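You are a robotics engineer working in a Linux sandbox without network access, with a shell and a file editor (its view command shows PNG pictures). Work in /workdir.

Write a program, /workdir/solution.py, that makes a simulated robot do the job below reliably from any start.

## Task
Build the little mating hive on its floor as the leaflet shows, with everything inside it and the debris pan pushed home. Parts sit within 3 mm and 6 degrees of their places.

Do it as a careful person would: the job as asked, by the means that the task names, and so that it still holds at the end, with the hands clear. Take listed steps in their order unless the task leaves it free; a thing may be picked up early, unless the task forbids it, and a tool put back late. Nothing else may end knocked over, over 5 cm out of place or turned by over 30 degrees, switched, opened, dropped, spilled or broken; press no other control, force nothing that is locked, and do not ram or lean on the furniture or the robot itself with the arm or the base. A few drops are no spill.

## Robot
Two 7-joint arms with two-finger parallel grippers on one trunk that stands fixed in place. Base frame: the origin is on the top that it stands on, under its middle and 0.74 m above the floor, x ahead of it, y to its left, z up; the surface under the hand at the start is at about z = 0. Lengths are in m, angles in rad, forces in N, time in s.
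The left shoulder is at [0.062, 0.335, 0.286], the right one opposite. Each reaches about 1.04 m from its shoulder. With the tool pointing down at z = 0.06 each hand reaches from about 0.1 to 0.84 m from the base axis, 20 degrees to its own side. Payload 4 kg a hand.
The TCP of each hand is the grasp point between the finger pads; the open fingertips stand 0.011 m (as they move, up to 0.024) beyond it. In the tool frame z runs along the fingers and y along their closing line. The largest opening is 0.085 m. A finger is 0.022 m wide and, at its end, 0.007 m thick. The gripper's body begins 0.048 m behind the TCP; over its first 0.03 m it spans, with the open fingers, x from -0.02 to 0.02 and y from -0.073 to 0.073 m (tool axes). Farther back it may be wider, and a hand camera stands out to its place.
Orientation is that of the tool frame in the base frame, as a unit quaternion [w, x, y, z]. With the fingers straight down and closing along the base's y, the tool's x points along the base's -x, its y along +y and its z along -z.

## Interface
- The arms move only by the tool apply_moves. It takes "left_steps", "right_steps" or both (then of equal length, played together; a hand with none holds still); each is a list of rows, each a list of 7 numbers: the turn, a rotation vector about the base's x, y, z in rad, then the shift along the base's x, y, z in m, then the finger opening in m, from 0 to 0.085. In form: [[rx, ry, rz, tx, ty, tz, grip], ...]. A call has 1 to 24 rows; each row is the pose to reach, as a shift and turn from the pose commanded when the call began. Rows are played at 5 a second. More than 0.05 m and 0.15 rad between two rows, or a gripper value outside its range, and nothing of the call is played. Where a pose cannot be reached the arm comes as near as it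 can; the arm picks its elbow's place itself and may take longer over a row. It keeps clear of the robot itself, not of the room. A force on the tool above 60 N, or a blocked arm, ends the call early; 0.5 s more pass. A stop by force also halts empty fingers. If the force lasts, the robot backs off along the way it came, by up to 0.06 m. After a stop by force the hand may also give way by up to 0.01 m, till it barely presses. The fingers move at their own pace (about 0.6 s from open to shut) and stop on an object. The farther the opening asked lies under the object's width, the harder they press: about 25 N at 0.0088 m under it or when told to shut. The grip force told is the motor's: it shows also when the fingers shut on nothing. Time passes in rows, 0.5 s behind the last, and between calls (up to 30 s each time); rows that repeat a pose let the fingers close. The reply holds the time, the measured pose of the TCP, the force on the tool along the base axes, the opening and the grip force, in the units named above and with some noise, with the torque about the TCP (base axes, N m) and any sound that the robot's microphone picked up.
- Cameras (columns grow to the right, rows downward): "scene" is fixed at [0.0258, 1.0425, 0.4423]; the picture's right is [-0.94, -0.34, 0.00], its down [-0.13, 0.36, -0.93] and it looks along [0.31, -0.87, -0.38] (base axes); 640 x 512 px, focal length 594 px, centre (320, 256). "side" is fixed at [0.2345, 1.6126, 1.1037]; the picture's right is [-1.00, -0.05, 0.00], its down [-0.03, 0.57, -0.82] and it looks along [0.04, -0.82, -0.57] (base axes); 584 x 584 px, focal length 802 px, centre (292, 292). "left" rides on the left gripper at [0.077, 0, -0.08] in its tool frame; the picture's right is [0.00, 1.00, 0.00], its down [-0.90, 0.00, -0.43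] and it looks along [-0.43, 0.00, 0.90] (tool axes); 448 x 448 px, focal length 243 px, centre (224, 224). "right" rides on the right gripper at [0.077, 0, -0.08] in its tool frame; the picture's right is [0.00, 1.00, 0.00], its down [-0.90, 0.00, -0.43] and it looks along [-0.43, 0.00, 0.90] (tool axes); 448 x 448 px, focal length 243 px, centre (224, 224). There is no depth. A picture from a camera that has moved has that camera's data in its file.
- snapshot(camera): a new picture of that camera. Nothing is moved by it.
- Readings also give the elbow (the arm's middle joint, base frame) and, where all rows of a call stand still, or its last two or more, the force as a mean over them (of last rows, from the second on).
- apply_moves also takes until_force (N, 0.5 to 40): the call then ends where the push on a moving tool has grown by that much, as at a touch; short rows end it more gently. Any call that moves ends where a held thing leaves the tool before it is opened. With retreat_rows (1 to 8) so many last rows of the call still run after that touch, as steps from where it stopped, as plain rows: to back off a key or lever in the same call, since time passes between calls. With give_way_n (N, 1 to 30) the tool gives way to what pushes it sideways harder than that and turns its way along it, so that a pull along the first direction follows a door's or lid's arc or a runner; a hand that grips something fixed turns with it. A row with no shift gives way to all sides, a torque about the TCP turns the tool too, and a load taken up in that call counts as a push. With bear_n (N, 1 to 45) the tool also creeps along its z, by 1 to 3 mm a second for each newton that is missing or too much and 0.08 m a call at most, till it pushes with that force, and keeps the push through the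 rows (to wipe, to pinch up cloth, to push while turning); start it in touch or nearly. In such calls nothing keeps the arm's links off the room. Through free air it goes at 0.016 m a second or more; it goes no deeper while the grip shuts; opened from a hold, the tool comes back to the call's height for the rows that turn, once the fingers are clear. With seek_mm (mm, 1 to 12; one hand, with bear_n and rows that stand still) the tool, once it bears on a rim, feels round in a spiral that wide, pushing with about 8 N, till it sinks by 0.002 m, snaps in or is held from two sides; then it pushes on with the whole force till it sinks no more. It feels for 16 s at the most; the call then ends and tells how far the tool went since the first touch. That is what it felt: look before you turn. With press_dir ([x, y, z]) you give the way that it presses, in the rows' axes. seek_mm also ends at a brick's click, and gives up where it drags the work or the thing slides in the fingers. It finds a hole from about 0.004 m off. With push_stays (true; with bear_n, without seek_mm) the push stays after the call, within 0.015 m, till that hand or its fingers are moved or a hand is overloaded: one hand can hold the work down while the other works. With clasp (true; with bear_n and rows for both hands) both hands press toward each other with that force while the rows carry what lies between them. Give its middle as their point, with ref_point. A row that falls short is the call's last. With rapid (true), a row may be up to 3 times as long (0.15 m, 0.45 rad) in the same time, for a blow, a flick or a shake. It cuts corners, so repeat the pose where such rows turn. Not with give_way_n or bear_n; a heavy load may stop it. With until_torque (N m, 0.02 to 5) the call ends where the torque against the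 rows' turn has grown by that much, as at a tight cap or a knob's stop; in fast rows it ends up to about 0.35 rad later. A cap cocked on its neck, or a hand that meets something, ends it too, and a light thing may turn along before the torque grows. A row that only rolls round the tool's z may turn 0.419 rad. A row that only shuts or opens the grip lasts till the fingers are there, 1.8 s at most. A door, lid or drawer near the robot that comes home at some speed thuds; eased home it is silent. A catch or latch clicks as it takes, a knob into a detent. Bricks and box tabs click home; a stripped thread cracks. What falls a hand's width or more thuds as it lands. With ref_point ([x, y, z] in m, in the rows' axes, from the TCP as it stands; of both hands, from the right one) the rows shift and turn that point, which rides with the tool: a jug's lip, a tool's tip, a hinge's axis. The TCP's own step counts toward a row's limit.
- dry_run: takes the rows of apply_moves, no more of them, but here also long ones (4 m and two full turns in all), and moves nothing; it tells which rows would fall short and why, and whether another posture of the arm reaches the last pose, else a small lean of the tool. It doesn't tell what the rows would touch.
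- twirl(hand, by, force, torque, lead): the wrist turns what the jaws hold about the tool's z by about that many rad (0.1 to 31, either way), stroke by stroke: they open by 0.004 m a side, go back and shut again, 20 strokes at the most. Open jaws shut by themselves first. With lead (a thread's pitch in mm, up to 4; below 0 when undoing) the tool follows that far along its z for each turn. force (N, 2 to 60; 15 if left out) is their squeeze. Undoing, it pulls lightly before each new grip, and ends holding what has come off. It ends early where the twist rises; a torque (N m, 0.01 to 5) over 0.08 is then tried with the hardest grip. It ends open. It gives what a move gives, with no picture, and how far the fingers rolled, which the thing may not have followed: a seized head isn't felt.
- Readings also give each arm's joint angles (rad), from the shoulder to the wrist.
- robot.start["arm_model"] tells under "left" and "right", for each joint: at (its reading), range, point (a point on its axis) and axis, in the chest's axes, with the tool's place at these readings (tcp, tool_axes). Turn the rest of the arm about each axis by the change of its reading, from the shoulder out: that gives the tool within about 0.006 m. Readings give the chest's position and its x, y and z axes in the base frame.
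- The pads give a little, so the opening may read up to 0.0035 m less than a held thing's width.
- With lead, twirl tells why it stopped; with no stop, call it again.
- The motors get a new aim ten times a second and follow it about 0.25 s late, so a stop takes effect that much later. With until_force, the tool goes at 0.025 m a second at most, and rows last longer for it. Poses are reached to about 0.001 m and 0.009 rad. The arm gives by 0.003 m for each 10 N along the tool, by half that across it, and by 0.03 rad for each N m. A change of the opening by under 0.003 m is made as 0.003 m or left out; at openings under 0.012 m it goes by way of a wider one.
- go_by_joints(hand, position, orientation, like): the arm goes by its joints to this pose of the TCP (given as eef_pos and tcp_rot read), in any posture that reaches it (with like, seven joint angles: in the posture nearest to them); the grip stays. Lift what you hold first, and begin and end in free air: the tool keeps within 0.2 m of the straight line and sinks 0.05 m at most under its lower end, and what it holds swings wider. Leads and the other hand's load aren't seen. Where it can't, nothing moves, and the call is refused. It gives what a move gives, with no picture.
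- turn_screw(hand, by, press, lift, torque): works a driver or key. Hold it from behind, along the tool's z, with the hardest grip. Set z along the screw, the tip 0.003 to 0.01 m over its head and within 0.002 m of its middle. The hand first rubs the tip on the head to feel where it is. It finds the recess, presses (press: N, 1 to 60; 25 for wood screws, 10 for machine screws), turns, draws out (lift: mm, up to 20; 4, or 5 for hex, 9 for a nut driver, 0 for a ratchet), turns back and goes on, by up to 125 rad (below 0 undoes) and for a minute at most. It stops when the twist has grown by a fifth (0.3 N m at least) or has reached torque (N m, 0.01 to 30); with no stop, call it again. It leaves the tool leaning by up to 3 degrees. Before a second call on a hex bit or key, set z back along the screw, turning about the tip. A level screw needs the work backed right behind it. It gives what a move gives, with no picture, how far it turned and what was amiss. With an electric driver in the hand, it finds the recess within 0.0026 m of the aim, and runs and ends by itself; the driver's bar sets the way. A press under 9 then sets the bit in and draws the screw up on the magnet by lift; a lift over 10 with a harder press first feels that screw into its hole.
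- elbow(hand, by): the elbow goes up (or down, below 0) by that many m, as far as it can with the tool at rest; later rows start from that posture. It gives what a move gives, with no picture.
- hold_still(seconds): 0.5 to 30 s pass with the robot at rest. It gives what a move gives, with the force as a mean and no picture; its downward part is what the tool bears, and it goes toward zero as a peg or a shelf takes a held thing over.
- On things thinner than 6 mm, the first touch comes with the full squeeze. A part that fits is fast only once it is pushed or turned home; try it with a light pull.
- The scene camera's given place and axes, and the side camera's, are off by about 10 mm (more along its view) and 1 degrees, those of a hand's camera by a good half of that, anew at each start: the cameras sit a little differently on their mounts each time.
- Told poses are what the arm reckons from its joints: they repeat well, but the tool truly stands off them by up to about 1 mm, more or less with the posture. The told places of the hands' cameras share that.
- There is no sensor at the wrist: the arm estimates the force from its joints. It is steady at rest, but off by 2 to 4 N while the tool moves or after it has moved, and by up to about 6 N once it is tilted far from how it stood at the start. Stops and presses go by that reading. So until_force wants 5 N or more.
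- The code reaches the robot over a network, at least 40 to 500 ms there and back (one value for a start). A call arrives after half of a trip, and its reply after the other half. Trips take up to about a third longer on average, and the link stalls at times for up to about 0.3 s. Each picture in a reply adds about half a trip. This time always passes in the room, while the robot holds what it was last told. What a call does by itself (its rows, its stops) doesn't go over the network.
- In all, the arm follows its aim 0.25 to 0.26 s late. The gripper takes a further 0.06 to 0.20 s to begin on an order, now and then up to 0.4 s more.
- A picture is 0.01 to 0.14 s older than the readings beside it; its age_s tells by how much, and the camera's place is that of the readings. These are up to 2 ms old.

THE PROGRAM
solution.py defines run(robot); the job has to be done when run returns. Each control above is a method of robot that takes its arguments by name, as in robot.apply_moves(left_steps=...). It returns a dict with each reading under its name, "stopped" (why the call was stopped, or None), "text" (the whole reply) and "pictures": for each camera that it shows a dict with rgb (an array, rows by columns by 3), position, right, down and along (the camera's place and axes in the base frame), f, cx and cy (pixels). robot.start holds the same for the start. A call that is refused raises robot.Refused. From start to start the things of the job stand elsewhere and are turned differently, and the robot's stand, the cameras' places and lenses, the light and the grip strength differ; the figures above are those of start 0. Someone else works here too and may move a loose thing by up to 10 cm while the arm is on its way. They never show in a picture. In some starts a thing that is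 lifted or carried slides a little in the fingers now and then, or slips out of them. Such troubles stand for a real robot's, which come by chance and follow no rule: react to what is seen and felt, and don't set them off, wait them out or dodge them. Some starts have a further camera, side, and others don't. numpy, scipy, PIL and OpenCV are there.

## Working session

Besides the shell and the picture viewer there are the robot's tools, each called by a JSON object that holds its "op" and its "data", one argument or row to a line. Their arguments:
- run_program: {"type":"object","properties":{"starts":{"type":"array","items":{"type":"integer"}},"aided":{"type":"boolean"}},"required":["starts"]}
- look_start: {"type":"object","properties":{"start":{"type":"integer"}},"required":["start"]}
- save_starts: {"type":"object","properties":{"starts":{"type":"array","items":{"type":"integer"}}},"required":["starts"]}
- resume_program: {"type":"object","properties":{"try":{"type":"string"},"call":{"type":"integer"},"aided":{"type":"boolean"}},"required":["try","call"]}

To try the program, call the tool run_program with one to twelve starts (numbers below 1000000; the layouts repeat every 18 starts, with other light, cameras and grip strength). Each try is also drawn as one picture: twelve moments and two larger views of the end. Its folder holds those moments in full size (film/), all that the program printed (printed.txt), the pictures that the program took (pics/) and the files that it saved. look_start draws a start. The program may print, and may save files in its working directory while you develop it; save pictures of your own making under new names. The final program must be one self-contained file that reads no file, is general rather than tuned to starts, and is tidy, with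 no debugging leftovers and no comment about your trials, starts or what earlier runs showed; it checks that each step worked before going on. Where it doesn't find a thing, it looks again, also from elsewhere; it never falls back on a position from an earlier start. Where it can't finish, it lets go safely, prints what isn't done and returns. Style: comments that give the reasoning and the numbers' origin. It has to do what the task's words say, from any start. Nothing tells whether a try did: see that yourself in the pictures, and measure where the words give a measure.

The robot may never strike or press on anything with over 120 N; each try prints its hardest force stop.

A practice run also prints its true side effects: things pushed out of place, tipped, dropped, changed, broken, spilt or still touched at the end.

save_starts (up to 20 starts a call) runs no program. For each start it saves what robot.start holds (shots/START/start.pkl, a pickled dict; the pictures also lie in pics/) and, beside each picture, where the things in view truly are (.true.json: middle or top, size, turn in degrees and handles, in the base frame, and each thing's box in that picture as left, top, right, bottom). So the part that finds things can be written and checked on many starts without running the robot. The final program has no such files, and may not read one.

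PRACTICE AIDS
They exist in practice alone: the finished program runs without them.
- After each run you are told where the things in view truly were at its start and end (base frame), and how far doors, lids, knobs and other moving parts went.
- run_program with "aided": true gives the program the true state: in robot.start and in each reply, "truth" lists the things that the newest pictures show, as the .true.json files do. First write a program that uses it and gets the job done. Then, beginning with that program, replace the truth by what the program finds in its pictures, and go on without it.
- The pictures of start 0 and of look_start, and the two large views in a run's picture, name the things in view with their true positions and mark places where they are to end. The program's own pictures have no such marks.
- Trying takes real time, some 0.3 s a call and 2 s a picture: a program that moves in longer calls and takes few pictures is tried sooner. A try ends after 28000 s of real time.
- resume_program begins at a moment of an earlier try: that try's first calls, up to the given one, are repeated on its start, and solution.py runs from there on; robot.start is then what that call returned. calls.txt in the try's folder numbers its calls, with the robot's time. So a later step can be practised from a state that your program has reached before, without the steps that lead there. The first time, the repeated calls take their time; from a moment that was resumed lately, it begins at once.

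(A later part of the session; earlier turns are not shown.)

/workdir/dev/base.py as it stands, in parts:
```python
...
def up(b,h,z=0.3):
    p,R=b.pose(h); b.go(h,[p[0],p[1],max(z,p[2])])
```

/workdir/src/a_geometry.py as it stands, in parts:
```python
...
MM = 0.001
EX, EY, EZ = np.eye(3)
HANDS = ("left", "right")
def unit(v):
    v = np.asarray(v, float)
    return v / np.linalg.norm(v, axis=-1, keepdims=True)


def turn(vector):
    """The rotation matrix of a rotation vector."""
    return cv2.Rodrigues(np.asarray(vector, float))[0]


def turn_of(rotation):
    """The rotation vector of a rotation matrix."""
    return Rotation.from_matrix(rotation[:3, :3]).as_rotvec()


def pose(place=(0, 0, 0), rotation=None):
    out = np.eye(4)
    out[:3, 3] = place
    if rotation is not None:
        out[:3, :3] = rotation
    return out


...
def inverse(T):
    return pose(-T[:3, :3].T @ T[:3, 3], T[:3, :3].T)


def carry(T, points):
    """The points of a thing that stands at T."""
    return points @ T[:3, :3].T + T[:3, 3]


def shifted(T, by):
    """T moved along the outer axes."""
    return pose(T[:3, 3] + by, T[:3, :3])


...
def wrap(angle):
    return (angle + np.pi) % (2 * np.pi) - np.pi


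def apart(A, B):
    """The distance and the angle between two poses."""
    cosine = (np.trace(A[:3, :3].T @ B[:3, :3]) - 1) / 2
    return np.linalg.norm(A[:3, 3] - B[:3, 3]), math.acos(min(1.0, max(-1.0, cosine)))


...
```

View /tmp/s.png

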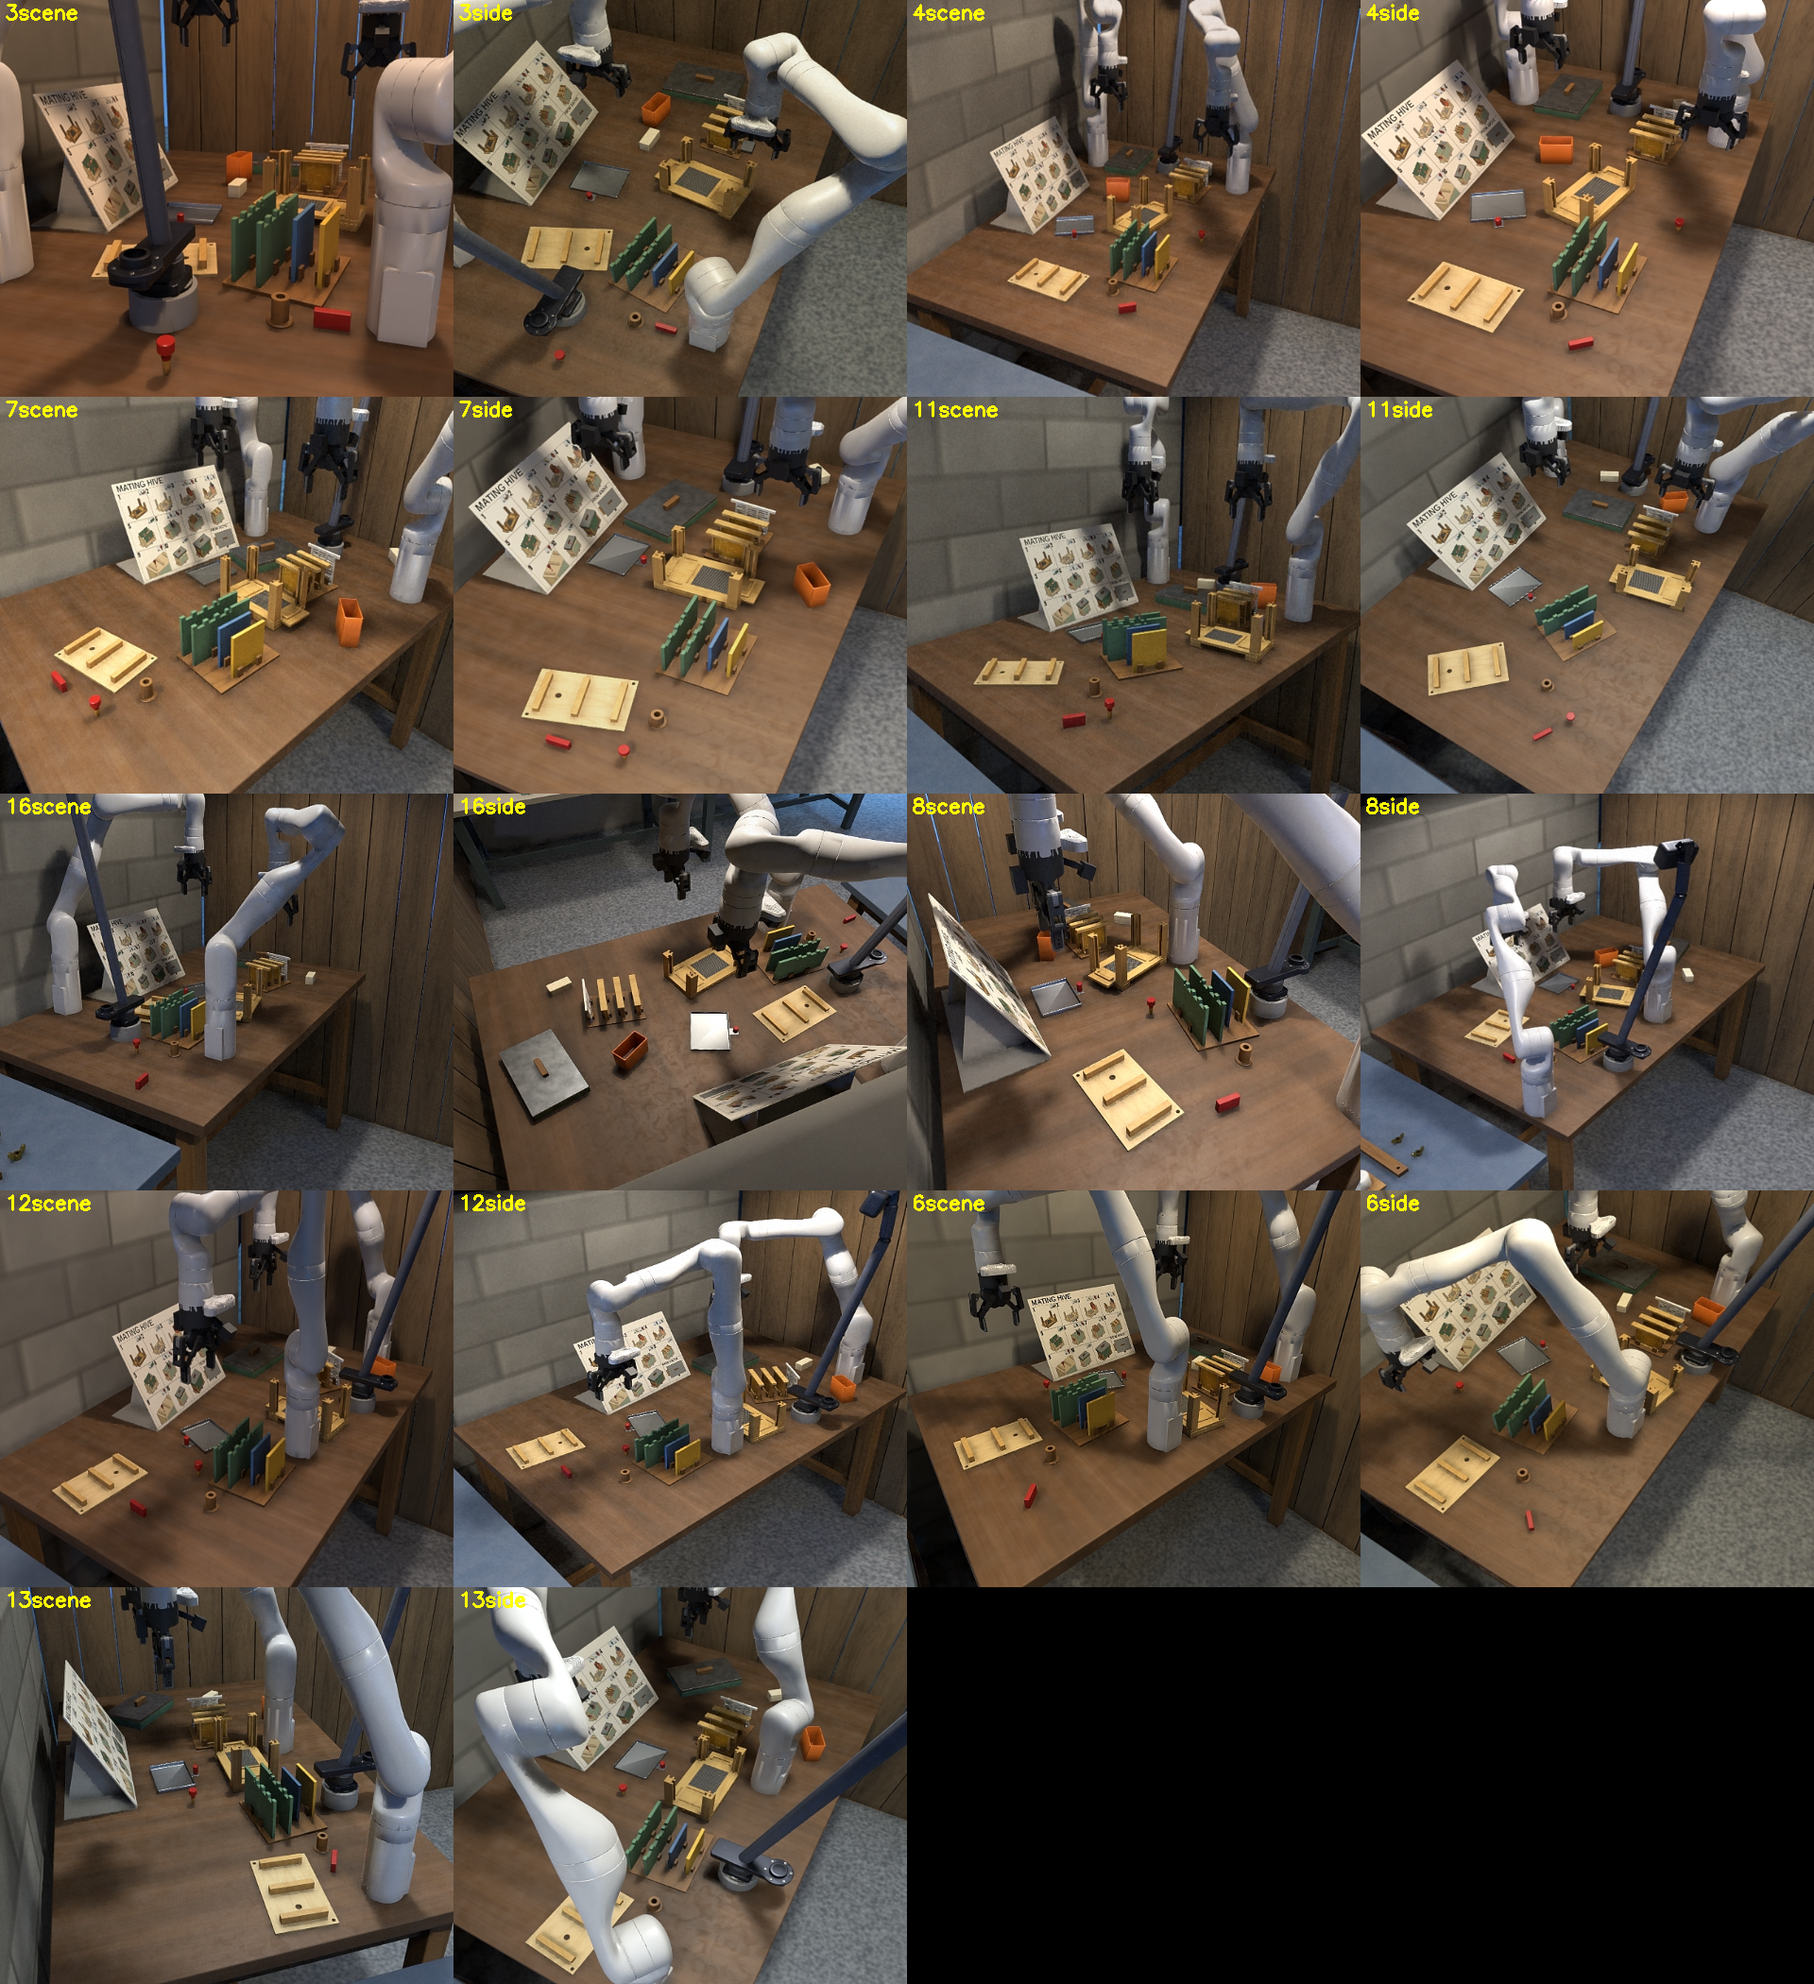

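View /tmp/s2.png

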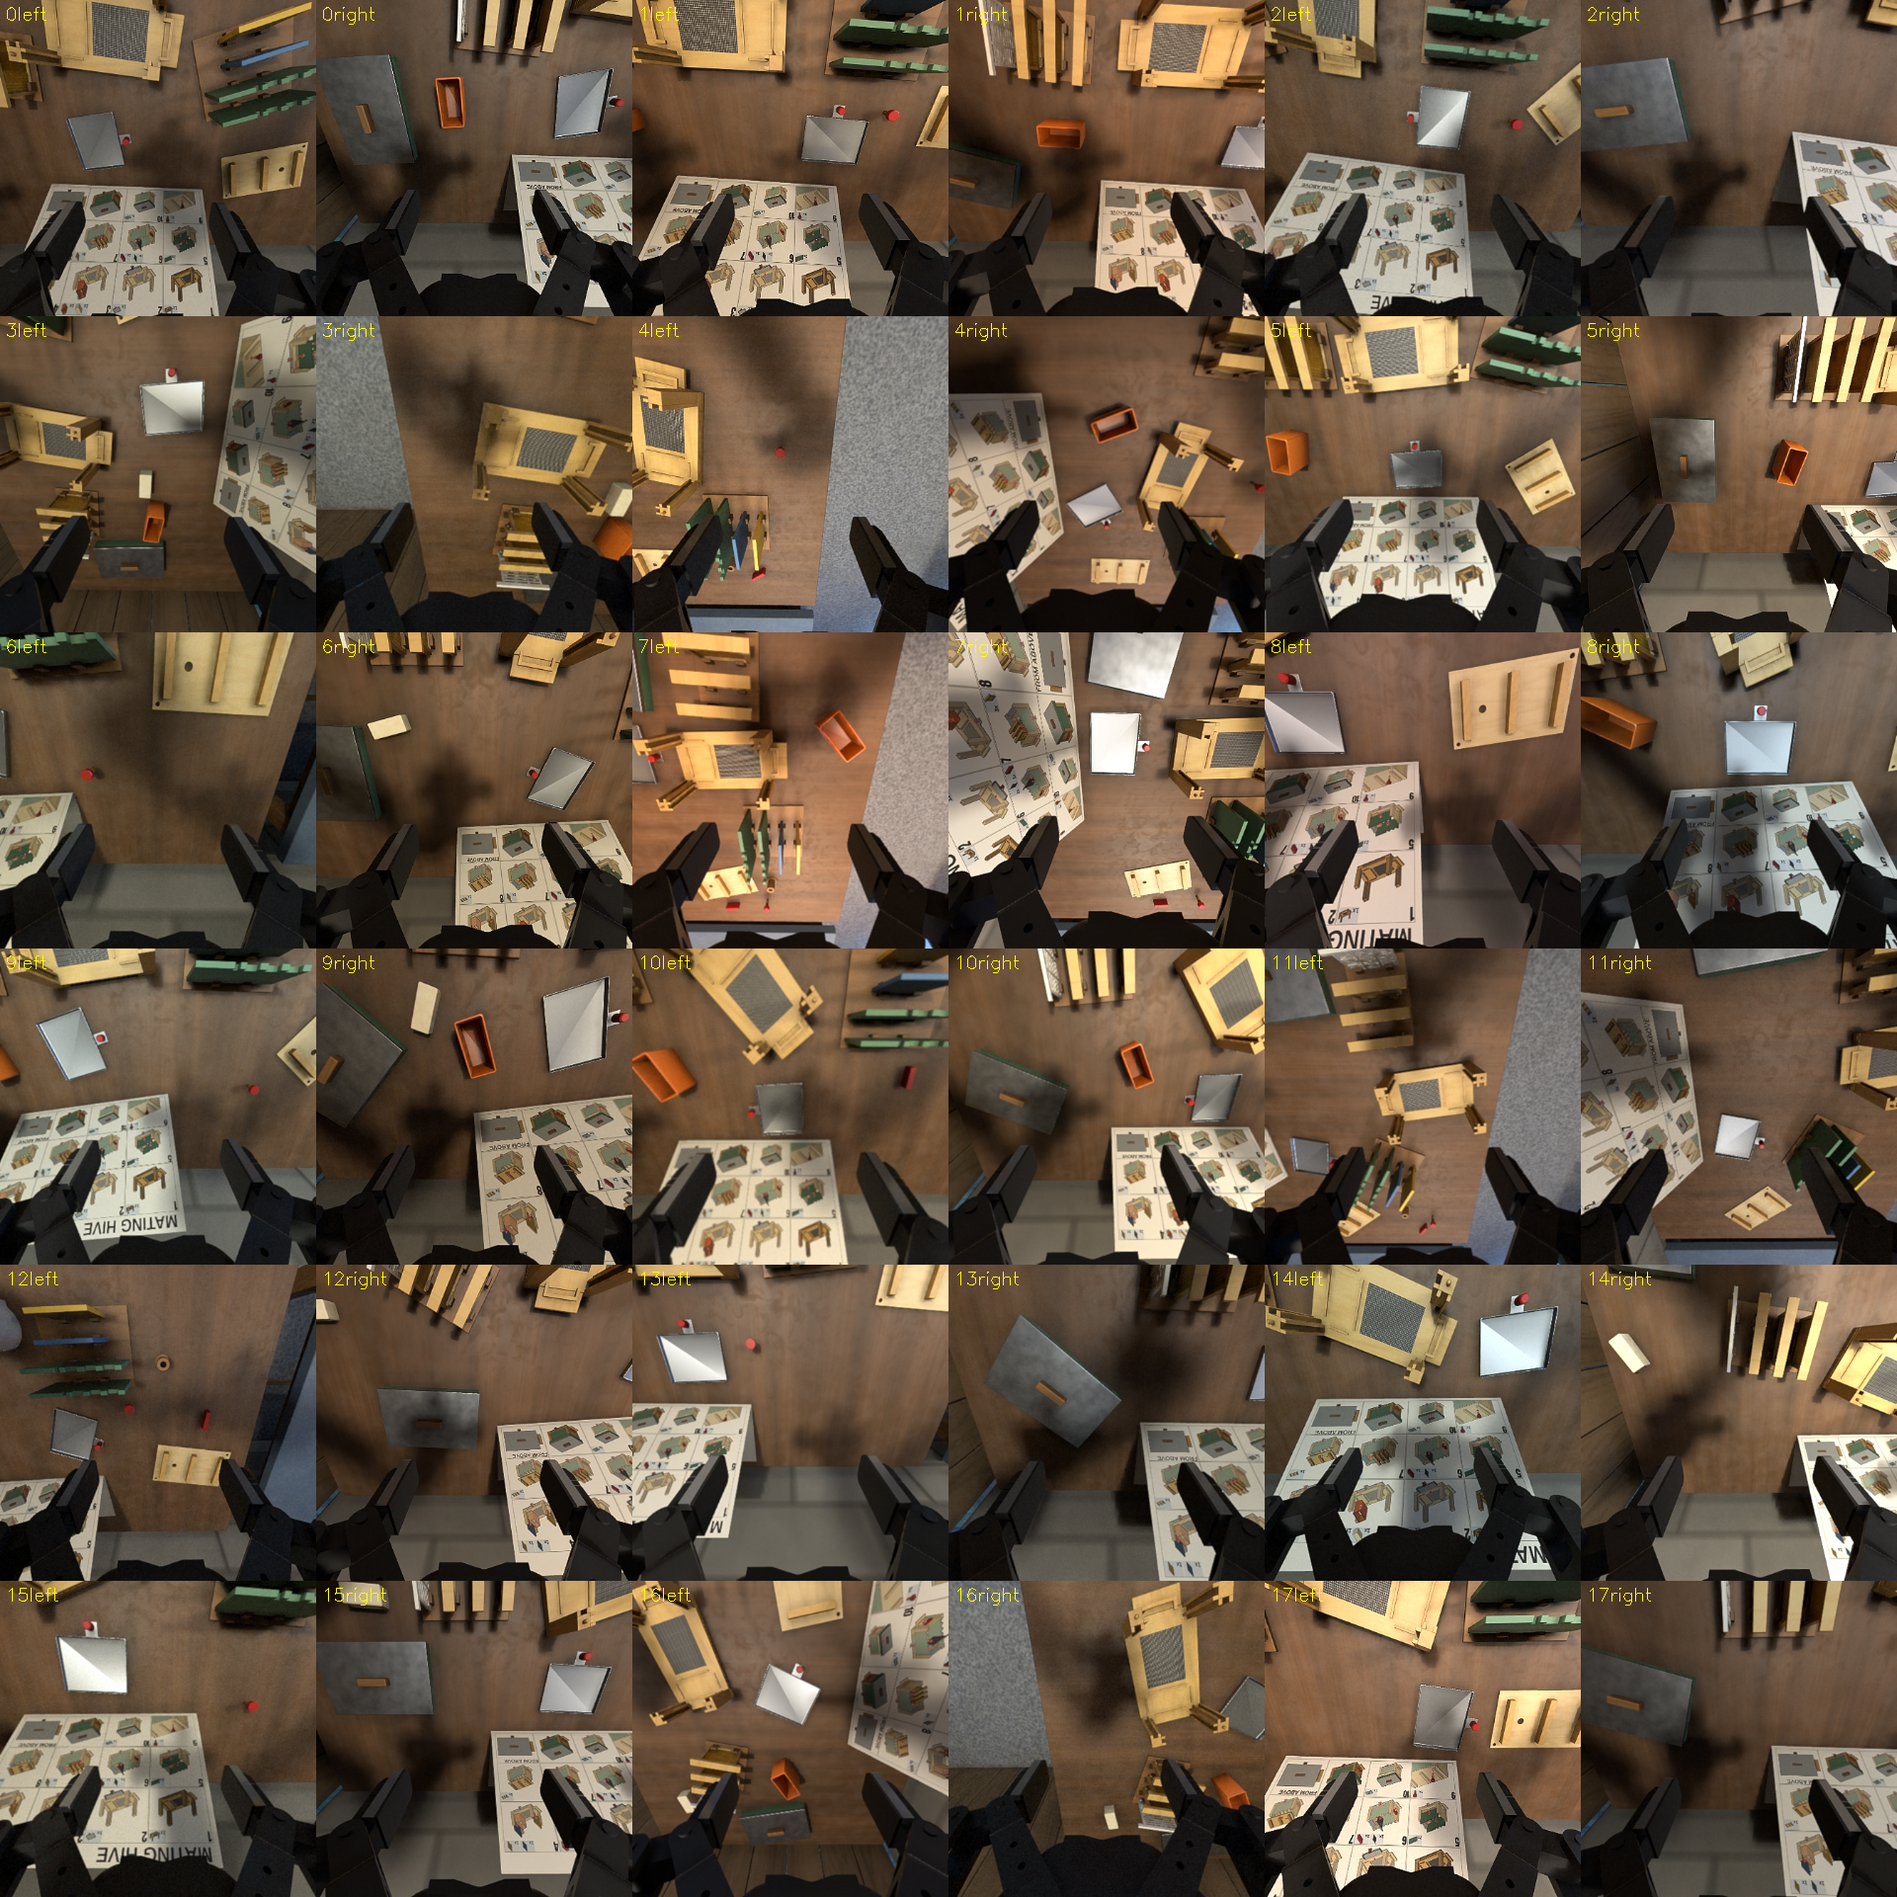

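```bash
cd /workdir; python3 - <<'E'
import pickle,numpy as np
s=pickle.load(open('shots/0/start.pkl','rb'))
print(s['arm_model']); print([k for k in s]); print(s['text'][:3000] if 'text' in s else '')
print({k:v for k,v in s['pictures']['left'].items() if k!='rgb'})
for S in range(18):
    s=pickle.load(open(f'shots/{S}/start.pkl','rb')); print(S,s['pictures']['left']['f'],s['pictures']['right']['f'],s['left_eef_pos'],s['right_eef_pos'],s['left_elbow'],s['right_elbow'],list(s['pictures']))
E
```

```text
{'left': {'at': [0.4681, 0.23056, -0.27663, 1.53903, 0.0637, 1.38108, 2.39215], 'range': [[-3.05433, 3.05433], [-2.19911, 2.19911], [-3.05433, 3.05433], [0.03491, 2.53073], [-3.05433, 3.05433], [-2.04204, 2.04204], [-3.05433, 3.05433]], 'point': [[0.06, 0.33, -0.1283], [0.0624, 0.3348, 0.0], [0.1082, 0.3188, 0.2049], [0.1468, 0.2924, 0.4101], [0.2923, 0.1482, 0.3711], [0.3683, 0.0772, 0.3511], [0.3682, 0.0771, 0.1837]], 'axis': [[0.0, 0.0, -1.0], [0.4512, 0.8924, 0.0], [0.2039, -0.1031, 0.9736], [0.6714, 0.7385, -0.0624], [0.7186, -0.6693, -0.1887], [0.6816, 0.7318, 0.0], [-0.0001, 0.0002, -1.0]], 'slides': [False, False, False, False, False, False, False], 'tcp': [0.3682, 0.0771, 0.0416], 'tool_axes': [[-1.0, 0.0004, 0.0001], [0.0004, 1.0, 0.0002], [-0.0001, 0.0002, -1.0]]}, 'right': {'at': [-0.81175, 0.62448, -1.51913, 1.56591, 0.6257, 1.54514, 2.4274], 'range': [[-3.05433, 3.05433], [-2.19911, 2.19911], [-3.05433, 3.05433], [0.03491, 2.53073], [-3.05433, 3.05433], [-2.04204, 2.04204], [-3.05433, 3.05433]], 'point': [[0.06, -0.33, -0.1283], [0.0561, -0.3337, 0.0], [0.1361, -0.4273, 0.1707], [0.2175, -0.5126, 0.3451], [0.3716, -0.3722, 0.3434], [0.4515, -0.3027, 0.3406], [0.4515, -0.3028, 0.1731]], 'axis': [[0.0, 0.0, 1.0], [0.7255, 0.6882, 0.0], [-0.4024, 0.4242, -0.8113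], [-0.5201, 0.6234, 0.5839], [-0.7554, -0.6548, 0.0262], [-0.655, 0.7556, -0.0019], [-0.0008, 0.0018, 1.0]], 'slides': [False, False, False, False, False, False, False], 'tcp': [0.4516, -0.3031, 0.0311], 'tool_axes': [[-1.0, 0.0, -0.0008], [0.0, 1.0, -0.0018], [0.0008, -0.0018, -1.0]]}}
['stopped', 'text', 'time_s', 'left_eef_pos', 'left_tcp_rot', 'left_ft_force', 'left_torque', 'left_finger_gap', 'left_grasp_force', 'left_joint angles', 'left_elbow', 'right_eef_pos', 'right_tcp_rot', 'right_ft_force', 'right_torque', 'right_finger_gap', 'right_grasp_force', 'right_joint angles', 'right_elbow', 'chest position', 'chest axes', 'pictures', 'arm_model']
time_s: 0.0
left_eef_pos: [0.3683, 0.0772, 0.3272]
left_tcp_rot: [0.0, 0.0, 1.0, 0.0]
left_ft_force: [0.0, 0.0, 0.0]
left_torque: [0.0, 0.0, 0.0]
left_finger_gap: 0.0851
left_grasp_force: 0.0
left_joint angles: [0.468, 0.23, -0.278, 1.539, 0.063, 1.381, 2.393]
left_elbow: [0.1469, 0.292, 0.6961]
right_eef_pos: [0.4516, -0.3032, 0.3169]
right_tcp_rot: [0.0, 0.0, 1.0, -0.001]
right_ft_force: [0.0, 0.0, 0.0]
right_torque: [0.0, 0.0, 0.0]
right_finger_gap: 0.0851
right_grasp_force: 0.1
right_joint angles: [-0.812, 0.625, -1.518, 1.566, 0.625, 1.545, 2.428]
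right_elbow: [0.2169, -0.5132, 0.6308]
chest position: [-0.0, -0.0002, 0.2861]
chest axes: [[1.0, 0.0, 0.0], [0.0, 1.0, 0.0], [0.0, 0.0, 1.0]]
{'position': array([0.2908, 0.0775, 0.4075]), 'right': array([0.0011, 1.    , 0.0015]), 'down': array([ 0.9022, -0.0016,  0.4312]), 'along': array([ 4.312e-01,  8.000e-04, -9.022e-01]), 'f': 242.6, 'cx': 224.0, 'cy': 224.0, 'age_s': 0.03}
0 242.6 242.6 [0.3683, 0.0772, 0.3272] [0.4516, -0.3032, 0.3169] [0.1469, 0.292, 0.6961] [0.2169, -0.5132, 0.6308] ['scene', 'right', 'left', 'side']
1 242.6 242.6 [0.4008, 0.2243, 0.3098] [0.3718, -0.0564, 0.333] [0.2051, 0.4677, 0.656] [0.153, -0.2738, 0.6919] ['scene', 'right', 'left', 'side']
2 242.6 242.6 [0.4204, 0.1871, 0.3345] [0.4915, -0.2327, 0.2901] [0.1541, 0.3458, 0.696] [0.2541, -0.4341, 0.645] ['scene', 'right', 'left', 'side']
3 242.6 242.6 [0.4522, 0.081, 0.3611] [0.4613, -0.2878, 0.2633] [0.2098, 0.2809, 0.6761] [0.254, -0.5228, 0.606] ['scene', 'right', 'left', 'side']
4 242.6 242.6 [0.4838, 0.3433, 0.301] [0.3615, -0.1036, 0.3511] [0.207, 0.2031, 0.6591] [0.1279, -0.3111, 0.7011] ['scene', 'right', 'left', 'side']
5 242.6 242.6 [0.37, -0.0684, 0.3706] [0.3516, -0.5198, 0.3654] [0.1771, 0.1789, 0.661] [0.093, -0.344, 0.705] ['scene', 'right', 'left', 'side']
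6 242.6 242.6 [0.4786, 0.6127, 0.2729] [0.3728, 0.0521, 0.3166] [0.2592, 0.3989, 0.6501] [0.1753, -0.19, 0.6652] ['scene', 'right', 'left', 'side']
7 242.6 242.6 [0.4015, 0.225, 0.3315] [0.4278, -0.1692, 0.3307] [0.2451, 0.4979, 0.6251] [0.1809, -0.3581, 0.6879] ['scene', 'right', 'left', 'side']
8 242.6 242.6 [0.5389, -0.071, 0.2838] [0.4988, -0.3345, 0.2832] [0.317, 0.15, 0.5671] [0.2749, -0.555, 0.569] ['scene', 'right', 'left', 'side']
9 242.6 242.6 [0.4369, 0.1431, 0.3511] [0.4825, -0.2494, 0.2782] [0.1819, 0.3262, 0.6882] [0.234, -0.4298, 0.656] ['scene', 'right', 'left', 'side']
10 242.6 242.6 [0.3681, 0.0773, 0.3319] [0.3802, -0.2593, 0.3672] [0.148, 0.2951, 0.6961] [0.1659, -0.4891, 0.6612] ['scene', 'right', 'left', 'side']
11 242.6 242.6 [0.3641, 0.2801, 0.3551] [0.4545, -0.0729, 0.3448] [0.1519, 0.5119, 0.654] [0.193, -0.247, 0.6761] ['scene', 'right', 'left', 'side']
12 242.6 242.6 [0.1669, 0.6623, 0.3317] [0.3757, 0.0165, 0.3315] [0.0789, 0.3678, 0.7051] [0.1701, -0.2179, 0.6761] ['scene', 'right', 'left', 'side']
13 242.6 242.6 [0.4597, -0.0081, 0.3703] [0.4438, -0.6077, 0.2935] [0.2391, 0.214, 0.648] [0.225, -0.392, 0.6678] ['scene', 'right', 'left', 'side']
14 242.6 242.6 [0.5387, -0.0712, 0.2881] [0.4174, -0.4668, 0.3426] [0.299, 0.1289, 0.569] [0.1569, -0.295, 0.694] ['scene', 'right', 'left', 'side']
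15 242.6 242.6 [0.4438, 0.1195, 0.3224] [0.382, -0.2557, 0.3474] [0.2191, 0.3369, 0.6751] [0.1791, -0.496, 0.654] ['scene', 'right', 'left', 'side']
16 242.6 242.6 [0.4589, 0.0322, 0.3706] [0.4304, -0.3335, 0.3101] [0.2282, 0.245, 0.6622] [0.2111, -0.5599, 0.604] ['scene', 'right', 'left', 'side']
17 242.6 242.6 [0.4432, 0.1226, 0.2819] [0.4636, -0.2831, 0.2969] [0.2161, 0.322, 0.6769] [0.241, -0.5042, 0.624] ['scene', 'right', 'left', 'side']
```

```bash
cd /workdir; cat > src/b_arm.py <<'E'
# ----------------------------------------------------------------------------
# The arms.  All functions work on stacks of postures at once.
# ----------------------------------------------------------------------------
def spins(axis, angles):
    """Rotation matrices about one axis, by Rodrigues' formula."""
    K = np.cross(np.eye(3), axis)
    angles = np.asarray(angles, float)[..., None, None]
    return np.eye(3) + np.sin(angles) * K + (1 - np.cos(angles)) * (K @ K)


def euler_zyz(R, flipped):
    """The angles of Rz Ry Rz = R: the set with the small first turn, or the other."""
    angles = np.stack([np.arctan2(R[:, 1, 2], R[:, 0, 2]), np.arccos(np.clip(R[:, 2, 2], -1, 1)),
                       np.arctan2(R[:, 2, 1], -R[:, 2, 0])], 1)
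    other = wrap(angles * [1, -1, 1] + [np.pi, 0, np.pi])
    return np.where(flipped(angles)[:, None], other, angles)


class Arm:
    """The kinematics of one arm, from the model that the robot tells."""

    def __init__(self, start, hand):
        model = start["arm_model"][hand]
        chest = pose(start["chest position"], np.array(start["chest axes"]).T)
        points = carry(chest, np.array(model["point"]))
        axes = unit(np.array(model["axis"]) @ chest[:3, :3].T)
        tool = chest @ pose(model["tcp"], Rotation.from_matrix(np.array(model["tool_axes"]).T).as_matrix())
        # Turn every joint back to zero, where the arm stands straight up.
        for j in reversed(range(7)):
            R = turn(-model["at"][j] * axes[j])
            back = pose(points[j] - R @ points[j], R)
            points[j + 1:], axes[j + 1:], tool = carry(back, points[j + 1:]), axes[j + 1:] @ R.T, back @ tool
        self.points, self.axes, self.straight = points, axes, tool
        self.signs = np.sign(axes.sum(1))
        self.low, self.high = np.array(model["range"]).T
        self.shoulder = np.array([*points[0, :2], points[1, 2]])
        self.upper, self.fore, self.wrist = np.diff([*points[[1, 3, 5], 2], tool[2, 3]])

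    def links(self, q):
        """The motions of the seven links from the straight arm, and the tool's pose."""
        q = np.atleast_2d(q)
        out = np.zeros((len(q), 8, 4, 4))
        out[..., 3, 3] = 1
        for j in range(7):
            out[:, j, :3, :3] = R = spins(self.axes[j], q[:, j])
            out[:, j, :3, 3] = self.points[j] - R @ self.points[j]
            if j:
                out[:, j] = out[:, j - 1] @ out[:, j]
        out[:, 7] = out[:, 6] @ self.straight
        return out

    def tool(self, q):
        return self.links(q)[0, 7]

    def settle(self, q, goals, rounds=6):
        """The postures near q that reach the goals (damped Newton steps), and which do."""
        q = np.array(q, float)
        for step in range(rounds + 1):
            links = self.links(q)
            tools = links[:, 7]
            miss = np.c_[goals[:, :3, 3] - tools[:, :3, 3],
                         0.3 * Rotation.from_matrix(goals[:, :3, :3] @ tools[:, :3, :3].mT).as_rotvec()]
            size = np.linalg.norm(miss, axis=1)
            if step == rounds or size.max() < 1e-5:
                return q, size < 2e-4
            axes = np.einsum("njab,jb->nja", links[:, :7, :3, :3], self.axes)
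            points = np.einsum("njab,jb->nja", links[:, :7, :3, :3], self.points) + links[:, :7, :3, 3]
            J = np.concatenate([np.cross(axes, tools[:, None, :3, 3] - points), 0.3 * axes], 2)
            q += np.clip(J @ np.linalg.solve(J.mT @ J + 2e-5 * np.eye(6), miss[..., None]), -0.3, 0.3)[..., 0]

    def solve(self, goals, swivel, flip=False):
        """Postures for the goals with the elbow swung sideways from upright by swivel."""
        goals = np.asarray(goals).reshape(-1, 4, 4)
        swivel = np.broadcast_to(swivel, len(goals))[:, None]
        reach = goals[:, :3, 3] - self.wrist * goals[:, :3, 2] - self.shoulder
        span = np.linalg.norm(reach, axis=1, keepdims=True)
        cosine = (span ** 2 - self.upper ** 2 - self.fore ** 2) / (2 * self.upper * self.fore)
        bend = np.arccos(np.clip(cosine, -0.99, 0.9999))
        lift = np.arctan2(self.fore * np.sin(bend), self.upper + self.fore * np.cos(bend))
        along = reach / span
        side = unit(np.cross(EZ, along) + 1e-9)
        out = np.cos(swivel) * np.cross(along, side) + np.sin(swivel) * side
        upper, hinge = np.cos(lift) * along + np.sin(lift) * out, np.cross(out, along)
        R = np.stack([np.cross(hinge, upper), hinge, upper], 2)
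        shoulder = euler_zyz(R, lambda a: abs(a[:, 2]) > np.pi / 2)
        rest = (R @ spins(EY, bend[:, 0])).mT @ goals[:, :3, :3] @ self.straight[:3, :3].T
        wrist = euler_zyz(rest, lambda a: (abs(a[:, 0]) > np.pi / 2) != flip)
        q = np.c_[shoulder, bend, wrist] * self.signs
        good = (abs(cosine[:, 0]) < 1) & (self.slack(q) > -0.1)
        if good.any():
            q[good], good[good] = self.settle(q[good], goals[good])
        return q, good & (self.slack(q) > 0.02)

    def slack(self, q):
        """How far the nearest joint is from its stop."""
        return np.minimum(q - self.low, self.high - q).min(-1)


E
sed -i 's/\.mT/.swapaxes(-1, -2)/g' src/b_arm.py
cat > /tmp/t.py <<'E'
import pickle,time
exec(open('/workdir/src/a_geometry.py').read()+open('/workdir/src/b_arm.py').read())
np.set_printoptions(precision=4,suppress=True,linewidth=200)
print(np.__version__,cv2.__version__)
s=pickle.load(open('/workdir/shots/5/start.pkl','rb'))
for h in HANDS:
    a=Arm(s,h); print(a.points,a.axes,a.straight,a.upper,a.fore,a.wrist)
    q=np.array(s[h+'_joint angles']); T=a.tool(q); print(T,s[h+'_eef_pos'],q)
    t=time.time(); Q,ok=a.solve(np.repeat(T[None],7,0),np.linspace(-.9,.9,7)); print(Q,ok,time.time()-t)
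    t=time.time(); Q,ok=a.solve(np.repeat(T[None],1000,0),np.linspace(-.9,.9,1000)); print(ok.mean(),time.time()-t)
E
export OMP_NUM_THREADS=1 OPENBLAS_NUM_THREADS=1; python3 /tmp/t.py
```

```text
2.3.5 4.12.0
[[0.0602 0.3301 0.1575]
 [0.0602 0.3355 0.2858]
 [0.0602 0.3418 0.4962]
 [0.0602 0.3355 0.7066]
 [0.0602 0.3291 0.915 ]
 [0.0602 0.329  1.021 ]
 [0.0602 0.3288 1.1885]] [[ 0.      0.     -1.    ]
 [-0.0001  1.      0.    ]
 [ 0.0001 -0.      1.    ]
 [-0.0001  1.     -0.    ]
 [ 0.      0.      1.    ]
 [-0.      1.      0.    ]
 [ 0.0001  0.      1.    ]] [[-1.     -0.0001  0.0001  0.0603]
 [ 0.0001 -1.      0.      0.3289]
 [ 0.0001  0.      1.      1.3305]
 [ 0.      0.      0.      1.    ]] 0.4207883396940983 0.31439532678153326 0.3094999965526888
[[-1.     -0.0024  0.001   0.3707]
 [-0.0024  1.     -0.0006 -0.0679]
 [-0.001  -0.0006 -1.      0.3716]
 [ 0.      0.      0.      1.    ]] [0.37, -0.0684, 0.3706] [ 0.935  0.469  0.054  1.038 -0.024  1.634  2.251]
[[ 1.4806  0.671   1.2989  1.0651 -0.6637  1.805   2.707 ]
 [ 1.3727  0.5606  0.942   1.0601 -0.4493  1.7111  2.5599]
 [ 1.1744  0.4874  0.5061  1.0504 -0.2296  1.6536  2.4007]
 [ 0.9062  0.4702  0.0003  1.0365  0.0003  1.6338  2.2335]
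 [ 0.6503  0.5161 -0.502   1.0231  0.2413  1.6534  2.0643]
 [ 0.4805  0.6089 -0.9253  1.0145  0.4806  1.7112  1.9041]
 [ 0.3987  0.7241 -1.265   1.0105  0.7073  1.8011  1.7621]] [ True  True  True  True  True  True  True] 0.0019423961639404297
1.0 0.01580643653869629
[[ 0.0602 -0.3299  0.1575]
 [ 0.0602 -0.3352  0.2858]
 [ 0.0602 -0.3416  0.4962]
 [ 0.0602 -0.3353  0.7066]
 [ 0.0603 -0.3289  0.9151]
 [ 0.0602 -0.3287  1.0211]
 [ 0.0603 -0.3285  1.1886]] [[ 0.      0.      1.    ]
 [-0.0001  1.      0.    ]
 [-0.     -0.     -1.    ]
 [ 0.      1.     -0.    ]
 [ 0.     -0.0001 -1.    ]
 [-0.      1.     -0.0001]
 [-0.0001  0.     -1.    ]] [[-1.      0.0001  0.0001  0.0603]
 [-0.0001 -1.     -0.     -0.3285]
 [ 0.0001 -0.      1.      1.3306]
 [ 0.      0.      0.      1.    ]] 0.42082865765413496 0.31445587173562584 0.30950013245758856
[[-1.      0.0013  0.0006  0.3517]
 [ 0.0013  1.      0.0005 -0.5194]
 [-0.0006  0.0005 -1.      0.3655]
 [ 0.      0.      0.      1.    ]] [0.3516, -0.5198, 0.3654] [-0.23   0.077  0.387  1.595 -0.03   1.475 -2.524]
[[ 1.4409 -0.5817  1.3277  1.6116  0.5651  1.6682  3.0438]
 [ 1.362  -0.3926  1.5062  1.6128  0.3912  1.556  -3.0097]
 [-1.5696  0.2557 -1.2545  1.5584  0.2426  1.5035 -2.8344]
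 [-0.5794  0.0825  0.0017  1.5844 -0.001   1.4744 -2.5616]
 [ 0.5321  0.1485  1.3036  1.6122 -0.1445  1.4906 -2.3625]
 [-2.6624 -0.3822 -1.5727  1.5581 -0.383   1.582  -2.0577]
 [-2.6851 -0.5495 -1.365   1.5586 -0.5415  1.6884 -1.8588]] [False  True  True  True  True  True  True] 0.0021185874938964844
0.85 0.019572734832763672
```

```bash
cd /workdir; cat > dev/exp.py <<'E'
import pickle,time
np.set_printoptions(precision=4,suppress=True,linewidth=200)
def quat(R):
    x,y,z,w=Rotation.from_matrix(R[:3,:3]).as_quat(); return [float(w),float(x),float(y),float(z)]
def unquat(q): return Rotation.from_quat([q[1],q[2],q[3],q[0]]).as_matrix()
DOWN=np.diag([-1.,1,-1])
MOUNT=pose((0.0767,0,-0.0803),turn([0,0.0018,0])@Rotation.from_matrix(np.array([[0,1,0],[-0.9021,0,-0.4316],[-0.4316,0,0.9021]]).T).as_matrix())
def down(x,y,z,yaw=0): return pose((x,y,z),turn(EZ*yaw)@DOWN)
def campose(eye,target,dn):
    z=unit(np.subtract(target,eye)); y=np.asarray(dn,float); y=unit(y-z*(y@z))
    return pose(eye,np.array([np.cross(y,z),y,z]).T)@inverse(MOUNT)
class X:
    def __init__(s,r):
        s.r=r; s.last=r.start; s.arm={h:Arm(r.start,h) for h in HANDS}; s.log=[]; s.grip={h:0.085 for h in HANDS}
        s.cmd={h:s.T(h) for h in HANDS}
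    def q(s,h): return np.array(s.last[h+'_joint angles'])
    def T(s,h): return pose(s.last[h+'_eef_pos'],unquat(s.last[h+'_tcp_rot']))
    def jq(s,h,q):
        T=s.arm[h].tool(q); t0=s.last['time_s']; q0=s.q(h)
        try: s.last=s.r.go_by_joints(hand=h,position=[float(v) for v in T[:3,3]],orientation=quat(T),like=[float(v) for v in q])
        except s.r.Refused as e: print('REFUSED',h,q0,q,e); return False
        s.cmd[h]=T
        print('joints',h,'dq %.2f'%abs(q-q0).max(),'t %.1f'%(s.last['time_s']-t0),'err',s.q(h)-q,np.round(np.array(apart(T,s.T(h)))*1000,1),s.last['stopped']); return True
    def j(s,h,T,sw=None):
        sws=np.linspace(-.9,.9,13) if sw is None else np.array([sw])
        Q,ok=s.arm[h].solve(np.repeat(T[None],len(sws),0),sws)
        if not ok.any(): print('no ik',h,T[:3,3]); return False
        c=abs(sws)+10*~ok+3*np.maximum(0,0.3-s.arm[h].slack(Q))+0.1*abs(Q-s.q(h)).max(1)
        return s.jq(h,Q[c.argmin()])
    def go(s,h,T,grip=None,step=0.04,hold=0,**kw):
        if grip is not None: s.grip[h]=grip
        A=s.cmd[h]; dp=T[:3,3]-A[:3,3]; rv=turn_of(T[:3,:3]@A[:3,:3].T)
        n=int(max(1,np.ceil(np.linalg.norm(dp)/step),np.ceil(np.linalg.norm(rv)/0.14)))
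        rows=[[float(v) for v in [*(rv*i/n),*(dp*i/n),s.grip[h]]] for i in list(range(1,n+1))+[n]*hold]
        s.last=s.r.apply_moves(**{h+'_steps':rows},**kw); s.cmd[h]=T
        if s.last['stopped']: print('STOP',s.last['stopped'],'|',s.last['text'][:300]); s.cmd[h]=s.T(h)
    def snap(s,h,tag=''):
        r=s.r.snapshot(camera=h); pic=r['pictures'][h]; T=s.T(h)
        s.log.append(dict(tag=tag,hand=h,pic=pic,pose=(T[:3,3],T[:3,:3]),truth=r.get('truth'),last={k:v for k,v in s.last.items() if k not in('pictures','truth','arm_model')}))
    def save(s): pickle.dump(s.log,open('log.pkl','wb'))
E
cat src/a_geometry.py src/b_arm.py dev/exp.py > solution.py; cat >> solution.py <<'E'
def run(robot):
    x=X(robot)
    x.j('left',down(0.36,0.12,0.30))
    print(x.last['text'])
    x.j('right',down(0.36,-0.25,0.36))
    x.j('right',campose((0.36,-0.17,0.40),(0.36,0.12,0.38),(0,0,-1)))
    x.j('right',campose((0.36,-0.17,0.40),(0.36,0.12,0.38),(0,0,1)))
    for yaw in (0,np.pi/2,np.pi):
        x.j('left',down(0.36,0.12,0.30,yaw))
        for g in ((0.085,0.05,0.03,0.008) if yaw==np.pi/2 else (0.03,)):
            x.go('left',x.cmd['left'],g,hold=3); x.snap('right',f'yaw{yaw:.1f} g{g}')
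            if yaw==np.pi/2: x.snap('left',f'own g{g}')
    # small moves
    x.j('left',down(0.40,0.12,0.25))
    T0=x.cmd['left']
    for d in [(0,0,0),(0.3,0,0),(0.6,0,0),(0.9,0,0),(0.6,0,0),(0.3,0,0),(0,0,0),(0,0.3,0),(0,0.6,0),(0,0.3,0),(0,0,0),(0,0,-5),(0,0,-10),(0,0,-20),(0,0,-10),(0,0,0),(2,0,0),(0,0,0),(0,0,0)]:
        T=shifted(T0,np.array(d)*MM); x.go('left',T,hold=1); M=x.T('left')
        print(d,(M[:3,3]-T0[:3,3])*1000,turn_of(M@inverse(T0))*1000,x.q('left'),x.last['left_ft_force'])
    for d in [(2,0,0),(4,0,0),(6,0,0),(3,0,0),(0,0,0),(0,3,0),(0,6,0),(0,0,0),(0,0,3),(0,0,6),(0,0,0)]:
        T=pose(T0[:3,3],turn(np.array(d)*MM)@T0[:3,:3]); x.go('left',T,hold=1); M=x.T('left')
        print('r',d,(M[:3,3]-T0[:3,3])*1000,turn_of(M@inverse(T0))*1000)
    for sw in (0.6,-0.6):
        x.j('left',T0,sw)
        for k in range(3):
            x.go('left',shifted(T0,[0,0,0.1])); x.go('left',T0); print('drift',x.q('left'),x.last['left_elbow'])
    x.j('right',down(0.3,-0.25,0.4))
    x.j('left',down(0.35,0.65,0.35,1.0)); x.j('left',down(0.35,0.0,0.35,-2.0))
    x.j('left',campose((0.35,0.1,0.55),(0.0,0.0,0.3),(0,0,1))); x.snap('left','pole')
    x.j('left',campose((0.35,0.1,0.55),(0.0,-0.33,0.3),(0,0,1))); x.snap('left','right arm')
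    x.j('left',campose((0.25,0.35,0.5),(-0.05,0,0.3),(0,0,1))); x.snap('left','pole')
    x.save()
E
```

```text
(no output)
```

{"op": "run_program", "data": {
  "starts": [17],
  "aided": true
}}

```text
start 17: the program ran to its end; ended at 147 s after 74 calls; force stops 0; side effects: none; picture: runs/006_start17/film.png
truly, at the start (base frame, m): hive floor middle [0.253, 0.039, 0.067], turned 72.0 degrees; debris pan middle [0.491, 0.179, 0.014], turned 172.0 degrees; notched side wall middle [0.276, 0.292, 0.058], turned -89.0 degrees; notched side wall middle [0.32, 0.293, 0.058], turned -89.0 degrees; entrance wall middle [0.188, 0.291, 0.058], turned -89.0 degrees; end wall middle [0.232, 0.292, 0.058], turned -89.0 degrees; wax frame middle [0.296, -0.261, 0.051], turned -89.0 degrees; wax frame middle [0.295, -0.215, 0.051], turned -89.0 degrees; wax frame middle [0.294, -0.169, 0.051], turned -89.0 degrees; queen excluder middle [0.296, -0.307, 0.057], turned -89.0 degrees; feeder middle [0.113, -0.487, 0.04], turned -133.0 degrees; bee candy middle [0.217, -0.549, 0.017], turned -34.0 degrees; crown board middle [0.491, 0.392, 0.011], turned 91.0 degrees; queen cell middle [0.333, 0.519, 0.022], turned -154.0 degrees; entrance block middle [0.186, 0.52, 0.012], turned 24.0 degrees; hive roof middle [0.468, -0.509, 0.029], turned -106.0 degrees
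truly, at the end (base frame, m): hive floor middle [0.253, 0.039, 0.067], turned 72.0 degrees; debris pan middle [0.491, 0.179, 0.014], turned 172.0 degrees; notched side wall middle [0.276, 0.292, 0.058], turned -89.0 degrees; notched side wall middle [0.32, 0.293, 0.058], turned -89.0 degrees; entrance wall middle [0.188, 0.291, 0.058], turned -89.0 degrees; end wall middle [0.232, 0.292, 0.058], turned -89.0 degrees; wax frame middle [0.296, -0.261, 0.051], turned -89.0 degrees; wax frame middle [0.295, -0.215, 0.051], turned -89.0 degrees; wax frame middle [0.294, -0.169, 0.051], turned -89.0 degrees; queen excluder middle [0.296, -0.307, 0.057], turned -89.0 degrees; feeder middle [0.113, -0.487, 0.04], turned -133.0 degrees; bee candy middle [0.217, -0.549, 0.017], turned -34.0 degrees; crown board middle [0.491, 0.392, 0.011], turned 91.0 degrees; queen cell middle [0.333, 0.519, 0.022], turned -154.0 degrees; entrance block middle [0.186, 0.52, 0.012], turned 24.0 degrees; hive roof middle [0.468, -0.509, 0.029], turned -106.0 degrees
-2.  2. -2.] [ 0.55   0.281  0.003  1.737 -0.003  1.126  2.597] [0.2, 2.2, -0.3]
(0, 0, -10) [  0.2  -0.2 -10.1] [-2.  2. -2.] [ 0.55   0.286  0.002  1.747 -0.003  1.11   2.597] [-0.3, 1.5, -0.8]
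(0, 0, -20) [ -0.4   0.1 -19.6] [-2.  2. -2.] [ 0.548  0.295  0.     1.768 -0.003  1.08   2.597] [0.1, 1.5, -0.1]
(0, 0, -10) [ 0.  -0.1 -9.9] [-2.  2. -2.] [ 0.546  0.286 -0.002  1.747 -0.002  1.11   2.595] [-2.7, 1.3, -1.2]
(0, 0, 0) [-0.2 -0.   0.1] [-2.  2. -2.] [ 0.545  0.274 -0.005  1.728 -0.002  1.141  2.595] [-3.2, 2.4, -0.7]
(2, 0, 0) [2.  0.1 0. ] [-2.  4. -2.] [ 0.541  0.279 -0.003  1.721 -0.002  1.143  2.599] [-2.8, 3.2, -1.1]
(0, 0, 0) [ 0.2 -0.1 -0.1] [-2.  2. -2.] [ 0.545  0.276 -0.005  1.726 -0.002  1.141  2.595] [-2.3, 2.3, -1.5]
(0, 0, 0) [ 0.2 -0.1 -0.2] [-2.  2. -2.] [ 0.545  0.276 -0.005  1.726 -0.002  1.141  2.595] [-2.0, 2.2, -1.4]
r (2, 0, 0) [ 0.2 -0.1 -0.2] [-2.  2. -2.]
r (4, 0, 0) [ 0.2 -0.2 -0.2] [ 8. -2. -2.]
r (6, 0, 0) [ 0.2 -0.2 -0.2] [ 8. -2. -2.]
r (3, 0, 0) [ 0.2 -0.2 -0.2] [ 8. -2. -2.]
r (0, 0, 0) [ 0.2 -0.1 -0.3] [-2.  2. -2.]
r (0, 3, 0) [ 0.2 -0.1 -0.2] [-2.  2. -2.]
r (0, 6, 0) [ 0.2 -0.1 -0.2] [-2.  2. -2.]
r (0, 0, 0) [ 0.2 -0.1 -0.2] [-2.  2. -2.]
r (0, 0, 3) [ 0.2 -0.1 -0.2] [-2.  2. -2.]
r (0, 0, 6) [ 0.2 -0.1 -0.3] [-2.  2.  6.]
r (0, 0, 0) [ 0.2 -0.1 -0.3] [-2.  2. -2.]
joints left dq 1.20 t 4.0 err [ 0.0106 -0.0037  0.0143 -0.0035 -0.005   0.0022  0.0027] [0.6 7.5] None
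drift [-0.227  0.536 -1.189  1.7    0.522  1.269  2.063] [0.2621, 0.3859, 0.651]
drift [-0.232  0.543 -1.203  1.702  0.531  1.272  2.053] [0.2641, 0.3882, 0.6491]
drift [-0.227  0.536 -1.192  1.702  0.525  1.269  2.059] [0.2629, 0.386, 0.6499]
no ik left [0.4  0.12 0.25]
drift [-0.227  0.531 -1.183  1.703  0.517  1.265  2.068] [0.26, 0.3859, 0.6521]
drift [-0.227  0.538 -1.192  1.702  0.525  1.271  2.059] [0.2632, 0.3869, 0.65]
drift [-0.225  0.532 -1.182  1.702  0.518  1.265  2.066] [0.2611, 0.3859, 0.651]
joints right dq 3.88 t 12.0 err [-0.0729  0.0052 -0.0496 -0.0012 -0.0169 -0.0021  0.0172] [0.2 8.7] None
joints left dq 1.09 t 3.6 err [ 0.0066 -0.0018  0.0157 -0.001  -0.0082  0.0006  0.0079] [0.9 2.3] None
joints left dq 4.75 t 14.5 err [-0.016   0.0067 -0.0268 -0.006   0.0102  0.0067 -0.005 ] [0.5 7.1] None
no ik left [0.2475 0.0707 0.5189]
joints left dq 0.75 t 3.0 err [ 0.0382 -0.0079  0.0544  0.0028 -0.0123  0.0062  0.0106] [0.6 1.7] None
joints left dq 1.41 t 4.7 err [-0.0667  0.0381 -0.0027  0.001  -0.0164  0.0192  0.0636] [0.3 1.9] None
```

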